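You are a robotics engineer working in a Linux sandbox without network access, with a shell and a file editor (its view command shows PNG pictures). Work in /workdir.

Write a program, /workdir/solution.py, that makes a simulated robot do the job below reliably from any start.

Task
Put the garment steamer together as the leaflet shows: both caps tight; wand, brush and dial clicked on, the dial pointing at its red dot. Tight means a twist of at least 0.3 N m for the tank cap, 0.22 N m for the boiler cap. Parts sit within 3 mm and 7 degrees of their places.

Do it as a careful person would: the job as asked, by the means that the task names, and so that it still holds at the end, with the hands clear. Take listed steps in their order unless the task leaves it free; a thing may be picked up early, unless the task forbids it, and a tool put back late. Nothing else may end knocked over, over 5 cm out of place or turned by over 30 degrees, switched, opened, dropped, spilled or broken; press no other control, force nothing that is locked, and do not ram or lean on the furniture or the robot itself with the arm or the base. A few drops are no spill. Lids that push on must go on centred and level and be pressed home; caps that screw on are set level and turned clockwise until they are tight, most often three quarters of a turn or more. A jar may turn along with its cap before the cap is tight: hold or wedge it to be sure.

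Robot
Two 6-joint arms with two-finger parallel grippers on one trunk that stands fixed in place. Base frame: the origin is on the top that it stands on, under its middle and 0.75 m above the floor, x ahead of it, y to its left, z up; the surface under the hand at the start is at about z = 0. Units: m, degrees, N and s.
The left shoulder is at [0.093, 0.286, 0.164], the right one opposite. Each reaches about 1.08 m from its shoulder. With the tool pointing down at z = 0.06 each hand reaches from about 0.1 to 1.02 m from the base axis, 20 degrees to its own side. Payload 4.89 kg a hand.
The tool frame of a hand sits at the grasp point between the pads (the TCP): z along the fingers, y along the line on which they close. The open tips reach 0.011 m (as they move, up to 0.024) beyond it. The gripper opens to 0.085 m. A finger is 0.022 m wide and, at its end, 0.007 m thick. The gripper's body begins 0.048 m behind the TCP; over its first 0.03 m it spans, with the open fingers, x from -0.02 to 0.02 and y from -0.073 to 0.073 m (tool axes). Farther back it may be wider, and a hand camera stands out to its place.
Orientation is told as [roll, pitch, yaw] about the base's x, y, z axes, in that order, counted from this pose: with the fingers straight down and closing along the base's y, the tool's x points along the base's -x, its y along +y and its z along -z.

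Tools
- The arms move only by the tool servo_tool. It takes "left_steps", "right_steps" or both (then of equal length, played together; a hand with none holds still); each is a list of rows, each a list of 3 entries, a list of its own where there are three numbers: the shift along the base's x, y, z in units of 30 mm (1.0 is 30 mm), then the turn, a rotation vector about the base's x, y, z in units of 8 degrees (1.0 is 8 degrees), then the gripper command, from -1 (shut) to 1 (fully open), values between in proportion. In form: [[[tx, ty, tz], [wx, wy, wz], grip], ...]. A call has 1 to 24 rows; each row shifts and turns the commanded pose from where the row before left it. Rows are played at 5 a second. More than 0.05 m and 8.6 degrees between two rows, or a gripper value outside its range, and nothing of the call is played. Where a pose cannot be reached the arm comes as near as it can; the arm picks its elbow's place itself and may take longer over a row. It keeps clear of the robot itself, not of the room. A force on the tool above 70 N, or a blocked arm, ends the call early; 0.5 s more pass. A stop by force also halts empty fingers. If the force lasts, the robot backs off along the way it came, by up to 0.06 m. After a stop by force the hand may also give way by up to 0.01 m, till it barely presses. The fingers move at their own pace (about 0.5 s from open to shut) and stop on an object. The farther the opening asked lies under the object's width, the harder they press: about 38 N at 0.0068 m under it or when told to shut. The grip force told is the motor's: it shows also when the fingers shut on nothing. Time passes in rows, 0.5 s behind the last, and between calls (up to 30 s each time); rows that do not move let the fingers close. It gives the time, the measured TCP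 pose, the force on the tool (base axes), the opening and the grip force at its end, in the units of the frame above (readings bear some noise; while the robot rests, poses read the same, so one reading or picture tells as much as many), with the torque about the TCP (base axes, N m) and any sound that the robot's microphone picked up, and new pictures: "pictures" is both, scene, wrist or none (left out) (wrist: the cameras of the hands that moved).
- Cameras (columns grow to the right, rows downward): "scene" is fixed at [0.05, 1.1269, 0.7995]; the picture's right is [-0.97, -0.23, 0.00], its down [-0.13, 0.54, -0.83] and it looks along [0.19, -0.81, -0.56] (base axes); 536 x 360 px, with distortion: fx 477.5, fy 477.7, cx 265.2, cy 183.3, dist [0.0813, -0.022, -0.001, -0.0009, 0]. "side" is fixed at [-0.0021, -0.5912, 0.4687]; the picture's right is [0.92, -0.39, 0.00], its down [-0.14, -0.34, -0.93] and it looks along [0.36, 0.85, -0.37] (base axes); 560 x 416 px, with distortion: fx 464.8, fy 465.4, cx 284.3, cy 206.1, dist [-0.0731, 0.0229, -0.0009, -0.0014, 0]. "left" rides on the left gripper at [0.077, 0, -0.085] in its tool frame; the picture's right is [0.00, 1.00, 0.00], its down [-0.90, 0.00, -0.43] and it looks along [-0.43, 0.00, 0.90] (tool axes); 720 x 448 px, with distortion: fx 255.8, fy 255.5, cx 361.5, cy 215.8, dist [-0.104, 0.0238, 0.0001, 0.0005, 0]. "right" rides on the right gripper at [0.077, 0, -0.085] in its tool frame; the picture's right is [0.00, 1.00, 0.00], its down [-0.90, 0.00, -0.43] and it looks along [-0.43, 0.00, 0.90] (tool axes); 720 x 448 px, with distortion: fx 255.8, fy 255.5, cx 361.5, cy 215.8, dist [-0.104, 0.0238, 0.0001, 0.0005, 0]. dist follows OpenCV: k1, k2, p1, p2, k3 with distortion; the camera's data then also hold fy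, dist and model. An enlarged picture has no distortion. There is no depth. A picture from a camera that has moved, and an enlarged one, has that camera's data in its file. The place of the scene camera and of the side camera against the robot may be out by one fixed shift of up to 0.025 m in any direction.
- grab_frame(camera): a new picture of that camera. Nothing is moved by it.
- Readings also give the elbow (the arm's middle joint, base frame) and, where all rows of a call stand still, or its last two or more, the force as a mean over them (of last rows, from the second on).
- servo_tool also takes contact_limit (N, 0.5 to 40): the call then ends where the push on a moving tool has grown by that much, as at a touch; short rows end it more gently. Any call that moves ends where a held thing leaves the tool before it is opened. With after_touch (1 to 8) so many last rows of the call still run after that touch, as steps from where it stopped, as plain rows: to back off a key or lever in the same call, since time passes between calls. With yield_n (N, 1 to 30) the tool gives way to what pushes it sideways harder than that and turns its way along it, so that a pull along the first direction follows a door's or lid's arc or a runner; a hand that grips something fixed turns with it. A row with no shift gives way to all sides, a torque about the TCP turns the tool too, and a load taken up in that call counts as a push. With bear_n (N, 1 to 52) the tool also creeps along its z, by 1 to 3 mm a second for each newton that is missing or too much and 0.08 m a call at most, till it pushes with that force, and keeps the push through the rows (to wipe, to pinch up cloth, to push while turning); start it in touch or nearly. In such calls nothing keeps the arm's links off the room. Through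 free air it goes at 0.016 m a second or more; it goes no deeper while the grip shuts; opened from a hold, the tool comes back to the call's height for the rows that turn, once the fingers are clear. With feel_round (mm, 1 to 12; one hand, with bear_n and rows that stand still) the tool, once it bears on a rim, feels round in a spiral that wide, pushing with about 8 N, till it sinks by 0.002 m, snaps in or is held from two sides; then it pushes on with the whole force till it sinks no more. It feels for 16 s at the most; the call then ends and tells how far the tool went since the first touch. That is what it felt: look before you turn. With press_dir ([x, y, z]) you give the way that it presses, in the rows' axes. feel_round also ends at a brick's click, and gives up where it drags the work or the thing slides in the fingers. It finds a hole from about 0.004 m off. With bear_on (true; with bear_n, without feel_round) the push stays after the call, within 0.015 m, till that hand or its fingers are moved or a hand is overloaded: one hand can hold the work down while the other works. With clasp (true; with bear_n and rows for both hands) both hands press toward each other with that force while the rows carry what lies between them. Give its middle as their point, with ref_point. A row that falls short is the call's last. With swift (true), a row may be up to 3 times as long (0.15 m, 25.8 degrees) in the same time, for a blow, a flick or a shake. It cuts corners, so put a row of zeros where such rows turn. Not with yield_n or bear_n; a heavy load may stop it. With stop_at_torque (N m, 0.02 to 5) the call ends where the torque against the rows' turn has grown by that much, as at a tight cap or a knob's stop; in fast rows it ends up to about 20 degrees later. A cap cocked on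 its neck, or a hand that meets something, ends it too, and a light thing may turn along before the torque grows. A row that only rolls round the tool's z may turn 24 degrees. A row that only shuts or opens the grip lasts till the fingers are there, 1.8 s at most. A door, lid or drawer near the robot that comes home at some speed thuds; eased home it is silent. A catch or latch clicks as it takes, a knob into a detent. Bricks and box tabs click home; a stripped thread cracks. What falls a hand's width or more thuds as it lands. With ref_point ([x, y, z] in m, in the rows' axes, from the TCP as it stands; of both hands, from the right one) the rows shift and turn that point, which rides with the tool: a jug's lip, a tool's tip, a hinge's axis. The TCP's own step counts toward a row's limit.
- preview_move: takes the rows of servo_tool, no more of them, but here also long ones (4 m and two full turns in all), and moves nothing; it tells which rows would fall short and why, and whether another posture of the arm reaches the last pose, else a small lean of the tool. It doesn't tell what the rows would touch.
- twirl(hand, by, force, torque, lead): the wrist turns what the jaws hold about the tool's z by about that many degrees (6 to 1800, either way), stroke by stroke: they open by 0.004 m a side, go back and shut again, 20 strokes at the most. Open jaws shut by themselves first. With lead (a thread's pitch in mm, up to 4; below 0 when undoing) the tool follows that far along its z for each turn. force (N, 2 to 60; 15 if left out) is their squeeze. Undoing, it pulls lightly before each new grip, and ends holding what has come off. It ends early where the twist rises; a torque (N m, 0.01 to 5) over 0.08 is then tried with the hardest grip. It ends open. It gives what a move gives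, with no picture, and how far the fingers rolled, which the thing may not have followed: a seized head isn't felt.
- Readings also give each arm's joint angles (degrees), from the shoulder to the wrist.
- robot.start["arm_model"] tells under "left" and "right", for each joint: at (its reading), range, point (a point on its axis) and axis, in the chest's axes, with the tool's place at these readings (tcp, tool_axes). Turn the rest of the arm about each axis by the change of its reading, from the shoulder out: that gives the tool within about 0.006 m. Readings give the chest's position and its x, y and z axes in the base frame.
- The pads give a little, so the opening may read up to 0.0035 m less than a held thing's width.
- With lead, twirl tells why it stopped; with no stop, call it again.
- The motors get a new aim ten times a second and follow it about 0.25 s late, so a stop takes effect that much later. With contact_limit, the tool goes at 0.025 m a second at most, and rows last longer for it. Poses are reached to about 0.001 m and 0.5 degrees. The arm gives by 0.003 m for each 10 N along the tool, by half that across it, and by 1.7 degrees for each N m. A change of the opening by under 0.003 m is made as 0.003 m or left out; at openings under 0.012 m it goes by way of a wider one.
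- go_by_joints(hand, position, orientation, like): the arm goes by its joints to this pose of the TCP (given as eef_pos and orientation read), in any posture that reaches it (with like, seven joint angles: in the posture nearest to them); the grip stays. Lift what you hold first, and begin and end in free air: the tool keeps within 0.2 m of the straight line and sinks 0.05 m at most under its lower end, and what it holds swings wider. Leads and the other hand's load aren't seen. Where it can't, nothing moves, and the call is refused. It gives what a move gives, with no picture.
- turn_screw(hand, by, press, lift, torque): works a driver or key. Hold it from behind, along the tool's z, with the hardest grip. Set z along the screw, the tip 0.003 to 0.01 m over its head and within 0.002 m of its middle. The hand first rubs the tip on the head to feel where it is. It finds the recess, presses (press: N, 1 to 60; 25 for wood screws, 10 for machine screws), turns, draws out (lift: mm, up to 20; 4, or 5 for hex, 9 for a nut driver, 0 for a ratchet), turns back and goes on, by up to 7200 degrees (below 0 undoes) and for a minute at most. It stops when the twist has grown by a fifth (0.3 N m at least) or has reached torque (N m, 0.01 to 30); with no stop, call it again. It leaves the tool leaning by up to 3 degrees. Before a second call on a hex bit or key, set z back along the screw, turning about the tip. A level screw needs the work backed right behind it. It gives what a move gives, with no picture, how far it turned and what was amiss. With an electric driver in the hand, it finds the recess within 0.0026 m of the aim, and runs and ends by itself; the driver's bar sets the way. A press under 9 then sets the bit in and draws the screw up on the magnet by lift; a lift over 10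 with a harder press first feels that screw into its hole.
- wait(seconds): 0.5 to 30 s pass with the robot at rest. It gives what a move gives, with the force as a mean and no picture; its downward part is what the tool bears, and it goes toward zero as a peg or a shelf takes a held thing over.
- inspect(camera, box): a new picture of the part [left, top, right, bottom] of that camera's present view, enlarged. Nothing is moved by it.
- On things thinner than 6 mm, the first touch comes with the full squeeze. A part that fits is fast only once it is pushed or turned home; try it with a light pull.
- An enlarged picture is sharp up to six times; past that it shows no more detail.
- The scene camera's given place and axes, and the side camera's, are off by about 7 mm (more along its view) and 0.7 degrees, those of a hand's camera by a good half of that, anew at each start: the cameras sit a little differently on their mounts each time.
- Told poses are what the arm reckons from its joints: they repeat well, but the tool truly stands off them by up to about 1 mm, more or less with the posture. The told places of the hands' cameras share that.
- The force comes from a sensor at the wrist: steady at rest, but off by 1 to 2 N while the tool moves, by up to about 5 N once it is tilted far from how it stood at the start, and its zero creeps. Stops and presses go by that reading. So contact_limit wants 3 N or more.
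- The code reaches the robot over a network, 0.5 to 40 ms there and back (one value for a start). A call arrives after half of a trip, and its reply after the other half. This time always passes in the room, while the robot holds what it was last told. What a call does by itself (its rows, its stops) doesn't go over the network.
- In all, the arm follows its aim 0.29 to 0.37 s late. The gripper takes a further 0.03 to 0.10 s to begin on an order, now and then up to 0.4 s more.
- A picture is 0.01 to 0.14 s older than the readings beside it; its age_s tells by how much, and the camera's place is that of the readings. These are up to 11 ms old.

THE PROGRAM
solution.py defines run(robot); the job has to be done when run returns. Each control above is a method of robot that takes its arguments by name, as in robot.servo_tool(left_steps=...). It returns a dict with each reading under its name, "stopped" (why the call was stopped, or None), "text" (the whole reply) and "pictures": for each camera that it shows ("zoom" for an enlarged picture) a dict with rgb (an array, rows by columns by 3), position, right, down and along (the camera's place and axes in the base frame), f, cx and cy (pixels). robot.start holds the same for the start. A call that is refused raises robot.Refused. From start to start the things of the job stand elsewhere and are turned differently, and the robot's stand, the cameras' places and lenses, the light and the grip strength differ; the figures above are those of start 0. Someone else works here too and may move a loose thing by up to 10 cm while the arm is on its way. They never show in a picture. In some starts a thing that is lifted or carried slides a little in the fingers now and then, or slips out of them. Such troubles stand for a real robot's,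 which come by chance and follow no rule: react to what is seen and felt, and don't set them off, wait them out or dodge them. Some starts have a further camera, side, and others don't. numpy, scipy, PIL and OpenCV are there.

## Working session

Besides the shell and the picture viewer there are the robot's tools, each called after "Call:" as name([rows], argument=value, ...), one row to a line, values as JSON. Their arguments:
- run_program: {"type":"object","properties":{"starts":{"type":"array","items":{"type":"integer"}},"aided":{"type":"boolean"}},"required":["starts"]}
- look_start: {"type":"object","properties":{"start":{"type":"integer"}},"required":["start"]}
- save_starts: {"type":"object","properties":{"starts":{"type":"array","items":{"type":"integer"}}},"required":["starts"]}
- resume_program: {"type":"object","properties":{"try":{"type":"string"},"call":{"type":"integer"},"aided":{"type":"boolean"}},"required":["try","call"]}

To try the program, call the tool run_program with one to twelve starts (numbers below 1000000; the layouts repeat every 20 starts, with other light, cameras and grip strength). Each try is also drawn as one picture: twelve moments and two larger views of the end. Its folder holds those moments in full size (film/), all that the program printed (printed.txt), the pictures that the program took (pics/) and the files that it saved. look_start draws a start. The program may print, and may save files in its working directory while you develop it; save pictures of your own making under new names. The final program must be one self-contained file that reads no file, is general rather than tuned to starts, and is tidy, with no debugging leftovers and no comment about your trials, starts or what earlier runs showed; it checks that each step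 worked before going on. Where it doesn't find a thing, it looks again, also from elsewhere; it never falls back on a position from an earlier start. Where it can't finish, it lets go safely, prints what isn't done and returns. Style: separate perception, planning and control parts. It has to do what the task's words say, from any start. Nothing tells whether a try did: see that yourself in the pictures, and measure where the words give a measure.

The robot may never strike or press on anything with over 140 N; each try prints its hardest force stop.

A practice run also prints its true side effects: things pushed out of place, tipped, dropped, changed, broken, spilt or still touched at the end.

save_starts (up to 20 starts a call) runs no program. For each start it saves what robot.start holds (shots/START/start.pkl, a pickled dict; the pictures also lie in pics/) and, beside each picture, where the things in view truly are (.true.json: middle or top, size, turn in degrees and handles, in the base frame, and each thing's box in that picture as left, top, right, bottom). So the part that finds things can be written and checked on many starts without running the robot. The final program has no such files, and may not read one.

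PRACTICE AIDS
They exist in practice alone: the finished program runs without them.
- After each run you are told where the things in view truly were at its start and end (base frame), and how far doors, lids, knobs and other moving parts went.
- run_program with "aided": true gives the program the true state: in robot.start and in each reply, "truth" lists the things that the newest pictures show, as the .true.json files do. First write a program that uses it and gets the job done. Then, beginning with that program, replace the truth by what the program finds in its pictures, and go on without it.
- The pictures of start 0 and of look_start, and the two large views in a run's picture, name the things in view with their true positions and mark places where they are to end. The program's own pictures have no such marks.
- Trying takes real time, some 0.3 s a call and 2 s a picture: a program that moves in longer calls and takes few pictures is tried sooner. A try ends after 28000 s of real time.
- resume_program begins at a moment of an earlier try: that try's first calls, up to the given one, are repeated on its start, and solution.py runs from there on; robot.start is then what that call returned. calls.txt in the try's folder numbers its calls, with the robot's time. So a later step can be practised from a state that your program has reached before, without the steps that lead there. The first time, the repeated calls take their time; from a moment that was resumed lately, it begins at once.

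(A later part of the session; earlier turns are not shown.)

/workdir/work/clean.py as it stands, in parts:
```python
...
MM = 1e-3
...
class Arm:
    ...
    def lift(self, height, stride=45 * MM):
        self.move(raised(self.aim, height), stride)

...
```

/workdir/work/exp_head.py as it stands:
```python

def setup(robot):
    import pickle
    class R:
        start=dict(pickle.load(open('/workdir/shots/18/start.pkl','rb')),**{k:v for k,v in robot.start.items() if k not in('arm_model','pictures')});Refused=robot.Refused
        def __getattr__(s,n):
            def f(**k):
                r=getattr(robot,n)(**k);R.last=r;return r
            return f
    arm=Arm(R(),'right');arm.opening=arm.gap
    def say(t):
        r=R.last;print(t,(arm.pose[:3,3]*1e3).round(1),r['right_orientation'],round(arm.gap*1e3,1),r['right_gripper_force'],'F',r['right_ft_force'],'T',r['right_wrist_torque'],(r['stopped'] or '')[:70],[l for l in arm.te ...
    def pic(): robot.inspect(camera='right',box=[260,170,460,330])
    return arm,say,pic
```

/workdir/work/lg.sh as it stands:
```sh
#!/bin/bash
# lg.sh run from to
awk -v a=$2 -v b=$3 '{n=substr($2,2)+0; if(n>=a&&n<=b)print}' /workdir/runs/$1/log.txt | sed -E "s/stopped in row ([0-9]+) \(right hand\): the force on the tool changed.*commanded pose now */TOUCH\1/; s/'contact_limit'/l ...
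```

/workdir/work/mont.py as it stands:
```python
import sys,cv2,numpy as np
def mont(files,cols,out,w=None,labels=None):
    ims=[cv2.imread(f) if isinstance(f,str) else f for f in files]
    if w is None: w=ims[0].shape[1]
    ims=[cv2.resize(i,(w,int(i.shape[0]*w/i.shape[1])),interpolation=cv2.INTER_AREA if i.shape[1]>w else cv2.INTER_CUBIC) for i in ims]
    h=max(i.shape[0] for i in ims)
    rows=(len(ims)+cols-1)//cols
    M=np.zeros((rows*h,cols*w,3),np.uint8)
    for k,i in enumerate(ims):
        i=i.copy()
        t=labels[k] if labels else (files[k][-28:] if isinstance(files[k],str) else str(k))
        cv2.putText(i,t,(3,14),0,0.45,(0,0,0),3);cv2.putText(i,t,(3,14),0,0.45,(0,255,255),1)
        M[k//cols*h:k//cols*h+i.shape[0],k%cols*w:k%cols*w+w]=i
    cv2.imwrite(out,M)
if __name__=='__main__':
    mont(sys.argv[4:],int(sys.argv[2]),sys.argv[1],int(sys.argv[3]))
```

View /workdir/work/m.png

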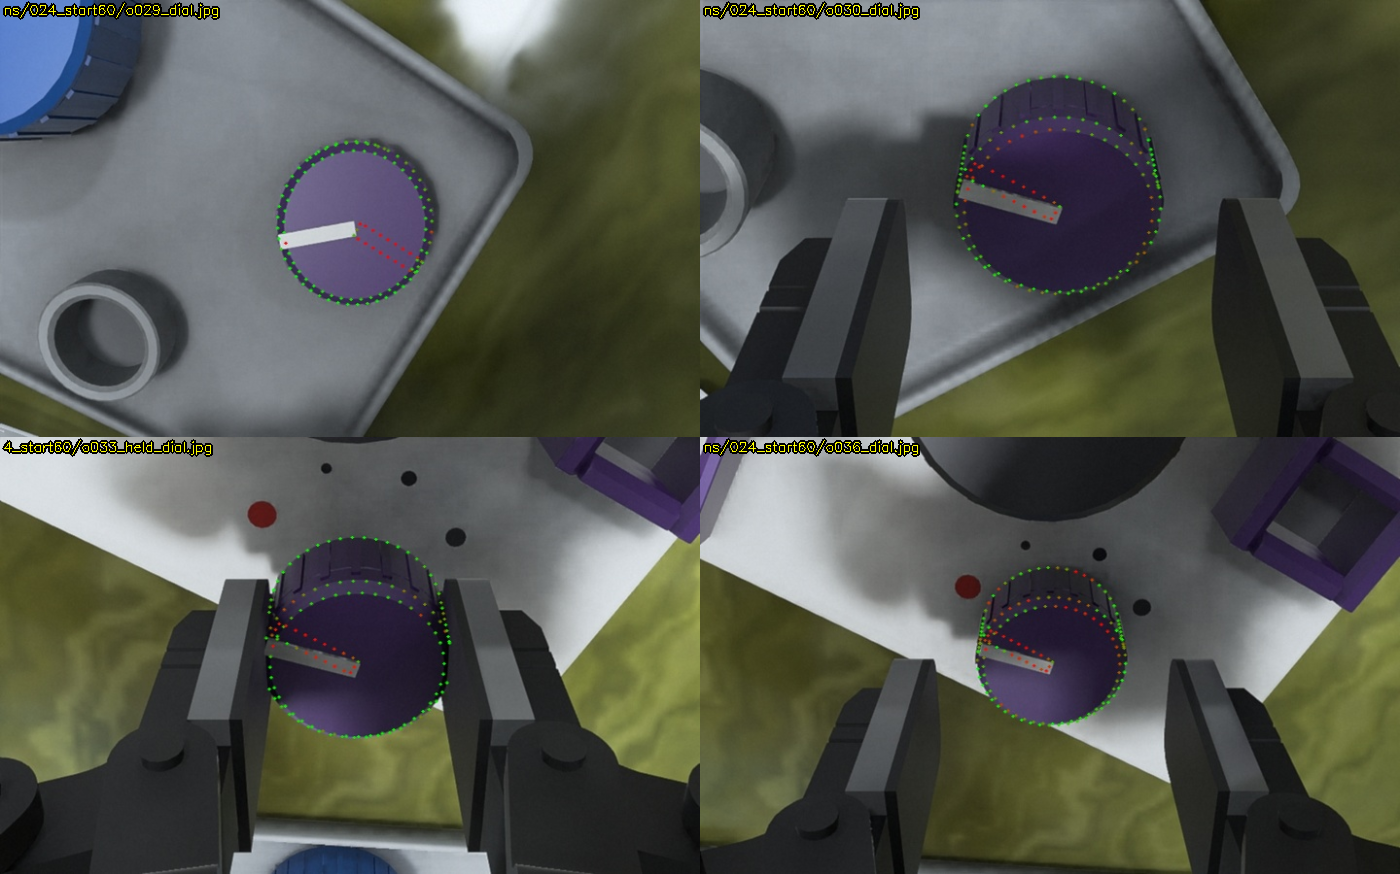

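```bash
cd /workdir; python3 work/mont.py work/m.png 2 700 runs/024_start60/o075*.jpg runs/024_start60/o076*.jpg runs/024_start60/o077*.jpg runs/024_start60/o086*.jpg; work/lg.sh 024_start71 250 272 200 | grep -v servo
```

```text
 455.7 #251 load brush 0.84 moved [-0.0,0.0,0.0] rot [-0.0,-0.0,-0.2] depth 10.8 (51.1 12.1 202.5 yaw 168.4 tilt 0.2) o68 TRUE [0.052,0.017,0.211] yaw 168.0 tilt 1 z [0.202,0.22]
 455.7 #251 confirm wand True (127.7 1.0 50.1 yaw 168.4 tilt 0.0) [0.68] o69 TRUE [0.128,0.001,0.118] yaw 168.0 tilt 0 z [0.05,0.185] [0.0,0.0,0.0,0.0]
 458.4 #254 load brush 0.76 moved [-0.2,-0.2,0.0] rot [-0.0,-0.0,0.1] depth 10.8 (127.7 0.3 194.9 yaw 168.3 tilt 0.1) o70 TRUE [0.129,0.005,0.204] yaw 168.0 tilt 0 z [0.194,0.213]
 458.4 #255 confirm wand False (127.7 1.0 50.1 yaw 168.4 tilt 0.0) [0.68,0.03] o71 TRUE [0.128,0.001,0.118] yaw 168.0 tilt 0 z [0.05,0.185] [0.0,0.0,0.0,0.0]
 458.4 #255 >>> brush: the wand is not where it was
 465.7 #261 load brush 0.81 moved [0.5,0.2,1.4] rot [-0.0,0.0,0.1] depth 9.3 (51.8 12.4 200.8 yaw 168.2 tilt 0.2) o72 TRUE [0.053,0.017,0.209] yaw 168.0 tilt 1 z [0.2,0.218]
 465.7 #261 confirm wand True (127.6 0.6 50.8 yaw 167.7 tilt 0.0) [0.78] o73 TRUE [0.128,0.001,0.118] yaw 168.0 tilt 0 z [0.05,0.185] [0.0,0.0,0.0,0.0]
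 468.2 #264 load brush 0.79 moved [0.2,-0.3,0.0] rot [0.0,0.0,0.0] depth 9.3 (127.6 0.9 196.2 yaw 167.7 tilt 0.2) o74 TRUE [0.129,0.005,0.204] yaw 168.0 tilt 1 z [0.195,0.214]
 468.2 #265 confirm wand True (127.9 0.5 50.7 yaw 167.6 tilt 0.0) [0.78,0.44] o75 TRUE [0.128,0.001,0.118] yaw 168.0 tilt 0 z [0.05,0.185] [0.0,0.0,0.0,0.0]
 476.5 #271 confirm wand False (127.9 0.5 50.7 yaw 167.6 tilt 0.0) [0.05] o76 TRUE [0.128,0.001,0.118] yaw 168.0 tilt 0 z [0.05,0.185] [0.0,0.0,0.0,0.0]
 476.5 #271 confirm brush True (127.5 1.1 171.9 yaw 167.8 tilt 0.0) [0.87] o77 TRUE [0.129,0.005,0.18] yaw 168.0 tilt 0 z [0.171,0.189] [0.7,0.2,0.0,0.2]
 476.5 #271 >>> brush: fitted
 478.1 #272 >>> The steamer is put together.
```

View /workdir/work/m.png

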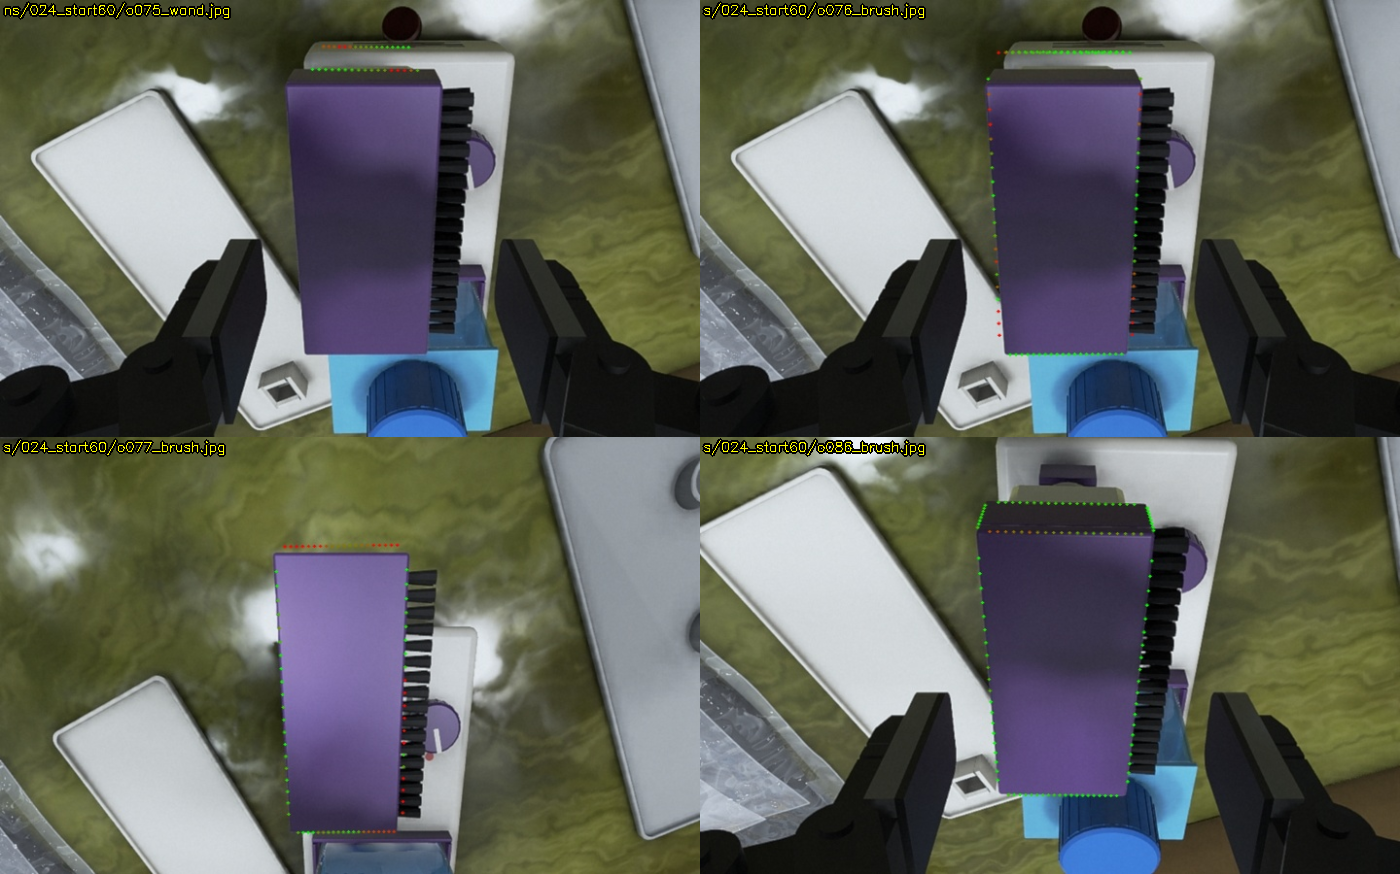

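```bash
cd /workdir; work/lg.sh 024_start69 53 135 215 | grep -v "found"; grep -h "load " runs/024_*/log.txt | awk '{print $4,$5,$6}' | sed -E 's/ moved//' | sort | awk '{k=$1; v=($3~/^[0-9]/)?$3:$2; if($3~/^[0-9]/)k=$1" "$2; a[k]=a[k]" "v} END{for(k in a)print k":"a[k]}'
```

```text
 81.0 #53 confirm seal ring True (224.0 -91.7 3.7 yaw 0.0 tilt 0.0) [0.89] o10 TRUE [0.224,-0.091,0.008] yaw -91.0 tilt 0 z [0.004,0.012] 
 82.3 #54 . servo 1 [168.9,-107.2,66.5] [0.2,0.0,-164.9] F [-0.3,0.2,0.4] Tz 0.01 gap 53.6 0.2 
 83.9 #55 . servo 5 [224.0,-92.6,66.5] [0.1,-0.1,164.9] F [-0.6,0.1,0.4] Tz 0.01 gap 53.6 0.1 
 84.7 #56 . servo 1 [224.2,-92.2,48.3] [0.1,0.0,164.9] F [0.1,0.0,-0.4] Tz 0.01 gap 53.6 0.0 
 84.7 #57 confirm seal ring True (223.9 -91.8 3.4 yaw 0.0 tilt 0.0) [0.87,0.74] o11 TRUE [0.224,-0.091,0.008] yaw -91.0 tilt 0 z [0.004,0.012] 
 86.3 #58 . servo 4 {lim: 6} [224.1,-92.2,28.8] [0.1,-0.1,164.9] F [0.0,-0.1,-0.2] Tz 0.0 gap 53.6 0.1 
 87.2 #59 . servo 1 [224.3,-91.8,29.9] [0.0,0.0,164.9] F [0.1,0.6,3.0] Tz -0.01 gap 25.9 3.9 
 89.0 #60 . servo 6 {lim: 10} [224.0,-92.0,54.7] [0.1,0.0,164.9] F [0.2,-0.1,-0.8] Tz -0.01 gap 25.9 4.2 stopped in row 6 (right hand): the held thing left the tool; the commanded pose is now the measured one
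 89.0 #60 >>> seal ring: stopped in row 6 (right hand): the held thing left the tool; the commanded pose is now the measured one
 91.5 #61 . servo 9 {lim: 10} [224.1,-92.2,94.1] [0.1,0.0,164.9] F [-0.2,-0.1,-0.5] Tz -0.02 gap 25.5 3.3 
 93.3 #62 . servo 6 {lim: 10} [223.8,-92.3,119.0] [0.1,0.0,164.9] F [-0.5,0.4,-0.7] Tz -0.02 gap 25.5 3.6 
 94.4 #63 . servo 1 [223.9,-92.4,131.2] [0.1,0.0,164.9] F [-0.1,0.0,-0.5] Tz -0.03 gap 25.5 3.7 
 96.9 #64 . servo 9 [238.1,146.4,131.4] [0.0,0.0,173.9] F [-0.3,-0.2,-0.2] Tz 0.01 gap 25.5 3.4 
 96.9 #66 load seal ring 0.59 moved [0.8,0.6,-0.0] rot [0.0,0.0,0.0] depth 5.6 (238.4 145.7 104.9 yaw 8.9 tilt 0.0) o12 TRUE [0.238,0.146,0.107] yaw -82.0 tilt 0 z [0.102,0.111]
 96.9 #66 confirm base True (309.3 113.5 0.9 yaw 19.0 tilt 0.0) [0.81] o13 TRUE [0.309,0.113,0.036] yaw 19.0 tilt 0 z [0.0,0.072] 
 98.8 #67 . servo 4 [314.9,139.6,131.0] [0.0,0.0,173.9] F [-0.2,-0.3,-0.3] Tz 0.0 gap 25.5 3.5 
 99.5 #68 . servo 1 [314.8,139.8,124.6] [0.0,0.1,173.9] F [0.0,0.0,0.0] Tz 0.0 gap 25.5 3.6 
 99.5 #69 load seal ring 0.61 moved [0.3,0.3,0.0] rot [0.0,0.0,0.0] depth 5.6 (315.4 138.8 98.1 yaw 8.9 tilt 0.1) o14 TRUE [0.315,0.14,0.1] yaw -82.0 tilt 0 z [0.096,0.104]
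 99.5 #70 confirm base True (309.3 113.1 0.4 yaw 18.9 tilt 0.0) [0.7,0.73] o15 TRUE [0.309,0.113,0.036] yaw 19.0 tilt 0 z [0.0,0.072] 
 102.4 #71 . servo 3 {lim: 5} [314.6,139.8,117.2] [0.0,0.1,173.9] F [-0.4,-0.2,0.0] Tz 0.01 gap 25.5 3.2 
 104.7 #72 . servo 15 {lim: 5} [315.1,140.5,98.7] [0.0,0.1,173.9] F [0.3,0.3,1.6] Tz 0.01 gap 24.8 0.1 TOUCH9l
 104.7 #72 >>> seal ring: it is not properly in the fingers
 107.1 #73 . servo 9 {lim: 10} [315.0,139.4,138.6] [-0.1,0.1,173.9] F [0.0,-0.2,-0.4] Tz -0.01 gap 24.5 0.1 
 108.5 #74 . servo 4 [314.8,139.3,279.8] [-0.1,0.1,173.9] F [-0.4,-0.1,-0.5] Tz -0.03 gap 24.5 0.1 
 113.6 #75 . servo 22 [299.8,259.2,279.4] [-0.3,-0.1,-0.1] F [0.0,-0.3,0.0] Tz 0.0 gap 24.5 0.1 
 115.0 #77 . servo 4 [401.0,259.0,279.1] [-0.3,0.0,0.0] F [-0.4,-0.2,0.1] Tz -0.01 gap 24.5 0.1 
 116.7 #79 . servo 5 [399.4,79.4,280.1] [0.3,-0.1,0.0] F [-0.6,0.3,0.4] Tz 0.01 gap 24.5 0.0 
 118.1 #81 . servo 4 [299.7,79.6,280.4] [0.1,-0.2,0.0] F [0.2,-0.3,-0.4] Tz 0.0 gap 24.5 0.1 
 119.8 #83 . servo 5 [299.3,-99.7,280.0] [0.2,0.2,0.4] F [-0.1,0.6,-0.4] Tz 0.0 gap 24.5 0.1 
 121.2 #85 . servo 4 [400.8,-100.0,280.4] [-0.2,-0.1,0.0] F [-0.1,0.3,-0.5] Tz -0.02 gap 24.5 0.0 
 121.2 #86 survey 16 missing: []
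 153.8 #87 . servo 10 [341.7,183.7,280.2] [0.0,0.1,60.9] F [0.4,0.2,-0.2] Tz 0.0 gap 24.5 0.1 
 155.2 #88 . servo 4 [342.2,183.7,151.0] [0.1,0.0,60.8] F [-0.1,0.8,0.1] Tz 0.0 gap 24.5 0.1 
 155.2 #89 confirm seal ring True (315.2 136.8 64.6 yaw 14.1 tilt 39.2) [0.77] o17 TRUE [0.315,0.134,0.07] yaw -74.0 tilt 40 z [0.05,0.09] [1.6,14.2,39.2,0.0]
 156.6 #90 . servo 1 [342.1,183.6,150.8] [0.1,0.0,60.8] F [-0.2,-0.1,1.0] Tz 0.0 gap 53.6 0.1 
 158.5 #91 . servo 6 [311.1,108.7,151.5] [13.6,-37.3,60.2] F [-0.3,1.1,-0.1] Tz -0.06 gap 53.6 0.0 
 159.5 #92 . servo 2 [311.2,109.0,98.9] [13.7,-37.2,60.2] F [-1.0,0.7,0.3] Tz -0.1 gap 53.6 0.0 
 159.5 #93 confirm seal ring True (315.1 136.8 66.7 yaw 13.8 tilt 39.2) [0.65,0.8] o18 TRUE [0.315,0.134,0.07] yaw -74.0 tilt 40 z [0.05,0.09] [1.7,16.3,39.2,0.0]
 161.2 #94 . servo 4 {lim: 6} [312.0,120.6,85.9] [13.7,-37.2,59.7] F [-0.8,0.1,0.6] Tz -0.06 gap 53.6 0.0 
 162.2 #95 . servo 1 [312.1,120.2,86.1] [13.6,-37.2,59.7] F [-0.1,-0.5,1.1] Tz -0.1 gap 41.6 43.0 
 164.0 #96 . servo 6 {lim: 10} [312.4,121.1,111.5] [13.7,-37.2,59.7] F [-0.9,0.5,-0.6] Tz -0.11 gap 25.5 4.4 
 165.2 #97 . servo 1 [312.1,120.9,131.8] [13.7,-37.1,59.7] F [-1.1,0.6,-0.6] Tz -0.12 gap 25.5 4.1 
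 167.1 #98 . servo 6 [360.3,201.0,131.9] [0.0,-0.1,53.9] F [-0.6,-0.3,-0.2] Tz 0.0 gap 25.5 3.7 
 167.1 #100 load seal ring 0.65 moved [1.2,-0.5,3.2] rot [-0.0,-0.0,0.0] depth 3.2 (360.6 200.5 103.0 yaw 8.9 tilt 0.0) o19 TRUE [0.36,0.201,0.107] yaw -89.0 tilt 1 z [0.103,0.112]
 167.1 #100 >>> seal ring: it has slid too far in the fingers
 169.8 #101 . servo 9 {lim: 10} [360.0,200.9,171.7] [0.0,-0.2,53.9] F [0.2,0.0,-0.7] Tz -0.02 gap 25.5 3.8 
 171.8 #102 . servo 6 {lim: 10} [359.5,200.7,197.1] [0.0,-0.2,53.9] F [0.4,0.0,-0.5] Tz -0.02 gap 25.5 3.7 
 174.8 #103 . servo 12 [223.5,-90.5,197.1] [0.0,-0.2,15.3] F [0.2,0.4,-0.5] Tz -0.01 gap 25.5 3.7 
 176.6 #104 . servo 6 [224.0,-91.1,52.6] [-0.1,-0.1,14.8] F [0.1,0.2,0.7] Tz 0.0 gap 25.5 3.8 
 176.6 #105 load seal ring 0.68 moved [0.3,0.3,0.0] rot [0.0,0.0,-0.0] depth 3.2 (223.5 -91.5 23.7 yaw -30.2 tilt 0.1) o20 TRUE [0.224,-0.091,0.028] yaw -128.0 tilt 1 z [0.023,0.032]
 177.7 #106 . servo 1 [223.6,-90.5,44.6] [-0.1,-0.1,14.8] F [-0.1,0.1,-0.1] Tz 0.02 gap 25.5 3.6 
 179.5 #107 . servo 7 {lim: 4} [223.9,-90.4,32.1] [-0.1,-0.1,14.8] F [0.1,-0.4,0.5] Tz -0.01 gap 25.5 3.7 TOUCH6l
 180.5 #108 . servo 1 [223.9,-90.4,32.1] [-0.1,-0.1,14.8] F [0.1,-0.1,0.5] Tz -0.01 gap 53.6 0.0 
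 181.5 #109 . servo 2 [224.0,-90.7,49.4] [-0.1,-0.2,14.8] F [0.1,0.3,-0.6] Tz -0.03 gap 53.6 0.1 
 182.5 #110 . servo 1 [223.8,-90.7,76.3] [0.0,-0.2,14.8] F [-0.4,0.3,-0.4] Tz -0.01 gap 53.6 0.0 
 183.5 #111 . servo 2 [279.7,-77.2,76.1] [-0.1,0.1,15.3] F [-0.3,0.3,-0.3] Tz -0.01 gap 53.6 0.0 
 183.5 #112 confirm seal ring True (224.5 -90.8 3.3 yaw -30.0 tilt 0.0) [0.84] o21 TRUE [0.224,-0.091,0.008] yaw -128.0 tilt 0 z [0.004,0.012] 
 184.8 #113 . servo 2 [224.0,-91.6,76.3] [-0.1,-0.1,29.9] F [-0.2,0.2,-0.1] Tz 0.0 gap 53.6 0.0 
 185.6 #114 . servo 1 [224.5,-91.1,47.6] [-0.1,0.2,30.0] F [-0.4,0.2,0.1] Tz 0.02 gap 53.6 0.1 
 185.6 #115 confirm seal ring True (224.5 -90.8 3.2 yaw -30.0 tilt 0.0) [0.84,0.73] o22 TRUE [0.224,-0.091,0.008] yaw -128.0 tilt 0 z [0.004,0.012] 
 187.2 #116 . servo 4 {lim: 6} [224.6,-91.3,28.9] [-0.1,0.2,30.0] F [0.2,-0.1,0.6] Tz 0.02 gap 53.6 0.1 
 188.2 #117 . servo 1 [224.7,-91.0,29.4] [-0.1,0.1,30.1] F [0.0,0.2,2.0] Tz 0.01 gap 24.8 4.7 
 190.0 #118 . servo 6 {lim: 10} [224.8,-90.9,53.9] [-0.1,0.1,30.0] F [-0.1,0.2,-0.5] Tz -0.01 gap 24.8 5.0 
 191.8 #119 . servo 4 [224.5,-91.5,132.5] [-0.1,0.1,30.0] F [0.0,0.0,-0.4] Tz -0.01 gap 24.8 4.4 
 194.8 #120 . servo 12 [375.6,186.0,132.7] [0.2,0.1,38.9] F [-0.2,-0.3,0.1] Tz -0.01 gap 24.8 4.8 
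 194.8 #122 load seal ring 0.6 moved [-0.1,-0.4,0.0] rot [-0.0,-0.0,-0.0] depth 5.9 (375.8 185.8 106.5 yaw -21.1 tilt 0.2) o23 TRUE [0.375,0.186,0.111] yaw -119.0 tilt 0 z [0.107,0.115]
 194.8 #122 confirm base True (309.4 113.6 0.4 yaw 19.0 tilt 0.0) [0.73] o24 TRUE [0.309,0.114,0.036] yaw 19.0 tilt 0 z [0.0,0.072] 
 197.1 #123 . servo 4 [315.5,138.3,132.7] [0.2,-0.1,38.9] F [0.5,0.5,-0.2] Tz -0.01 gap 24.8 5.4 
 197.9 #124 . servo 1 [315.6,138.7,124.0] [0.2,0.0,38.9] F [-0.1,0.0,0.3] Tz 0.01 gap 24.8 5.5 
 197.9 #125 load seal ring 0.63 moved [-0.1,-0.1,0.0] rot [-0.0,-0.0,-0.0] depth 5.9 (316.0 138.6 97.8 yaw -21.1 tilt 0.2) o25 TRUE [0.316,0.139,0.103] yaw -120.0 tilt 0 z [0.099,0.107]
 197.9 #126 confirm base True (309.4 113.5 -0.1 yaw 19.0 tilt 0.0) [0.7,0.8] o26 TRUE [0.309,0.114,0.036] yaw 19.0 tilt 0 z [0.0,0.072] 
 200.7 #127 . servo 3 {lim: 5} [315.4,138.6,116.3] [0.2,0.0,38.9] F [0.3,-0.3,0.3] Tz 0.0 gap 24.8 4.6 
 204.3 #128 . servo 15 {lim: 5} [315.4,138.8,73.9] [0.1,0.1,38.9] F [-0.5,-0.3,4.2] Tz -0.01 gap 41.6 42.9 
 205.3 #129 . servo 1 [315.6,138.8,72.6] [0.1,0.1,38.9] F [0.1,0.0,0.0] Tz -0.01 gap 53.2 0.0 
 206.3 #130 . servo 2 [315.5,138.9,92.9] [0.1,0.0,38.9] F [-0.2,-0.3,-0.3] Tz -0.02 gap 53.2 0.1 
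 206.3 #131 confirm base True (309.3 113.4 -0.0 yaw 19.0 tilt 0.0) [0.8] o27 TRUE [0.309,0.114,0.036] yaw 19.0 tilt 0 z [0.0,0.072] 
 206.3 #131 confirm seal ring True (315.6 138.6 49.1 yaw 19.0 tilt 0.0) [0.82] o28 TRUE [0.316,0.139,0.054] yaw -120.0 tilt 0 z [0.05,0.058] [0.2,-0.9,0.0,0.0]
 206.3 #131 >>> seal ring: fitted
 207.7 #132 . servo 1 [315.4,138.7,124.6] [0.1,0.0,38.9] F [0.0,0.1,-0.6] Tz -0.01 gap 53.2 0.0 
 209.7 #133 . servo 6 [355.7,-95.2,124.4] [0.2,0.0,15.1] F [0.0,0.3,-0.2] Tz 0.0 gap 53.2 0.0 
 210.5 #134 . servo 1 [356.4,-94.9,94.1] [0.1,0.0,15.2] F [0.2,0.1,0.4] Tz 0.0 gap 53.2 0.1 
 210.5 #135 confirm boiler cap True (301.1 -109.0 4.5 yaw 0.0 tilt 0.0) [0.9] o29 TRUE [0.301,-0.109,0.022] yaw 5.0 tilt 0 z [0.004,0.039] 
seal ring: 0.58 0.58 0.58 0.59 0.59 0.6 0.6 0.61 0.62 0.62 0.63 0.64 0.65 0.65 0.68 0.71
dial: 0.2 0.25 0.45 0.47 0.71 0.71 0.72 0.73 0.74 0.75 0.76 0.8
wand: 0.49 0.5 0.6 0.62 0.62 0.64 0.65 0.68 0.68 0.7 0.71 0.74
water tank: 0.48 0.53 0.59 0.6 0.6 0.61 0.61 0.61 0.62 0.63 0.65 0.68
limescale trap: 0.63 0.68 0.68 0.69 0.69 0.73 0.74 0.75 0.76 0.76 0.77 0.77
filter: 0.58 0.6 0.63 0.64 0.65 0.69 0.69 0.71 0.73 0.75 0.77 0.8
brush: 0.71 0.71 0.76 0.77 0.77 0.78 0.78 0.78 0.79 0.81 0.81 0.81 0.81 0.83 0.84 0.85
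tank cap: 0.74 0.74 0.76 0.76 0.76 0.76 0.77 0.78 0.78 0.8 0.82 0.83
boiler cap: 0.64 0.69 0.69 0.7 0.7 0.73 0.73 0.73 0.73 0.74 0.76 0.77
```

```bash
cd /workdir; cat runs/024_start69/calls.txt | sed -n 68,74p | cut -c1-200; cat > work/e9.py <<'EOF'

def run(robot):
    arm,say,pic=setup(robot)
    arm.opening=25*MM
    for i in range(9):
        arm.lift(-2*MM); say('down%d'%i)
        if i%2: pic()
EOF
cat work/clean.py work/exp_head.py work/e9.py > solution.py
```

```text
68 99.5 s servo_tool
69 99.6 s inspect
70 99.8 s inspect
71 102.4 s servo_tool
72 104.7 s servo_tool
73 107.1 s servo_tool
74 108.5 s servo_tool
```

Call:
resume_program(try="024_start69", call=71)

```text
start 69: the program ran to its end; ended at 110 s after 13 calls; force stops 0; side effects: steamer seal is still touched; picture: runs/025_start69/film.png
truly, at the start (base frame, m): steamer base middle [0.309, 0.113, 0.036], turned 19.0 degrees; limescale trap middle [0.245, 0.328, 0.032], turned -90.0 degrees; seal ring middle [0.224, -0.091, 0.008], turned -91.0 degrees; water tank middle [0.415, 0.3, 0.045], turned -90.0 degrees; filter cartridge middle [0.33, 0.326, 0.039], turned -90.0 degrees; boiler cap middle [0.301, -0.109, 0.022], turned 5.0 degrees; steam dial middle [0.211, 0.282, 0.012], turned -140.0 degrees; tank cap middle [0.285, 0.28, 0.02], turned -90.0 degrees; steam wand middle [0.432, -0.095, 0.072], turned -91.0 degrees; fabric brush middle [0.364, -0.094, 0.013], turned -91.0 degrees; front flap middle [0.57, 0.533, 0.295], turned to 0.0 degrees (shut 0.0, open 90.0); front flap middle [0.572, 0.537, 0.211], turned to 0.0 degrees (shut 0.0, open 90.0); front flap middle [0.575, 0.523, 0.379], turned to 0.0 degrees (shut 0.0, open 90.0); steamer leaflet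 middle [0.69, 0.108, 0.3], turned -90.0 degrees; front flap middle [0.569, 0.506, 0.462], turned to 0.0 degrees (shut 0.0, open 90.0); front flap middle [0.578, 0.54, 0.127], turned to 0.0 degrees (shut 0.0, open 90.0)
truly, at the end (base frame, m): steamer base middle [0.309, 0.113, 0.036], turned 19.0 degrees; limescale trap middle [0.315, 0.138, 0.059], turned -102.0 degrees; seal ring middle [0.314, 0.136, 0.071], turned -80.0 degrees; water tank middle [0.415, 0.3, 0.045], turned -90.0 degrees; filter cartridge middle [0.33, 0.326, 0.039], turned -90.0 degrees; boiler cap middle [0.301, -0.109, 0.022], turned 5.0 degrees; steam dial middle [0.211, 0.282, 0.012], turned -140.0 degrees; tank cap middle [0.285, 0.28, 0.02], turned -90.0 degrees; steam wand middle [0.432, -0.095, 0.072], turned -91.0 degrees; fabric brush middle [0.364, -0.094, 0.013], turned -91.0 degrees; tank tray middle [0.325, 0.3, 0.012], turned -90.0 degrees; wand tray middle [0.332, -0.093, 0.011], turned -91.0 degrees; front flap middle [0.573, 0.166, 0.043], turned to 0.0 degrees (shut 0.0, open 90.0); front flap middle [0.579, 0.165, 0.127], turned to 0.0 degrees (shut 0.0, open 90.0); bagged navy top middle [0.317, 0.527, 0.032], turned -88.0 degrees; steamer leaflet middle [0.69, 0.108, 0.3], turned -90.0 degrees
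truly, parts that move: front flap turns from 0 (shut) to 90 (open) degrees: 0 at the start, 0 to 0 on the way, 0 at the end; front flap turns from 0 (shut) to 90 (open) degrees: 0 at the start, 0 to 0 on the way, 0 at the end; front flap turns from 0 (shut) to 90 (open) degrees: 0 at the start, 0 to 0 on the way, 0 at the end; front flap turns from 0 (shut) to 90 (open) degrees: 0 at the start, 0 to 0 on the way, 0 at the end; front flap turns from 0 (shut) to 90 (open) degrees: 0 at the start, 0 to 0 on the way, 0 at the end; front flap turns from 0 (shut) to 90 (open) degrees: 0 at the start, 0 to 0 on the way, 0 at the end; front flap turns from 0 (shut) to 90 (open) degrees: 0 at the start, 0 to 0 on the way, 0 at the end; front flap turns from 0 (shut) to 90 (open) degrees: 0 at the start, 0 to 0 on the way, 0 at the end
down0 [314.7 139.7 114.8] [0.0, 0.1, 173.9] 25.5 3.6 F [-0.2, 0.0, 0.3] T [0.0, -0.03, 0.01]  []
down1 [314.6 139.6 113. ] [0.0, 0.1, 173.9] 25.5 3.7 F [-0.4, 0.1, 0.5] T [-0.02, -0.07, 0.01]  []
down2 [314.7 139.8 110.7] [0.0, 0.1, 173.9] 24.5 0.1 F [0.0, 0.3, 0.1] T [-0.03, -0.01, 0.01]  []
down3 [314.6 139.7 108.7] [0.0, 0.1, 173.9] 24.5 0.1 F [-0.1, 0.0, 0.5] T [0.01, -0.01, 0.0]  []
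down4 [314.8 139.6 107. ] [0.0, 0.1, 173.9] 24.5 0.0 F [0.1, 0.1, -0.1] T [-0.01, 0.03, 0.01]  []
down5 [314.7 139.5 105. ] [-0.1, 0.1, 173.9] 24.8 0.2 F [-0.3, 0.7, 1.2] T [-0.04, -0.05, 0.01]  []
down6 [314.9 140.2 103.9] [-0.2, 0.1, 173.9] 24.8 0.8 F [-0.2, 1.0, 3.2] T [0.07, -0.11, 0.01]  []
down7 [315.4 140.2 103. ] [-0.4, 0.1, 174.0] 24.8 1.4 F [-0.4, 2.2, 5.2] T [0.1, 0.0, 0.01]  []
down8 [315.1 141.  101.5] [-0.4, 0.2, 173.9] 24.8 1.3 F [0.5, 3.0, 5.5] T [0.06, -0.02, -0.02]  []
```

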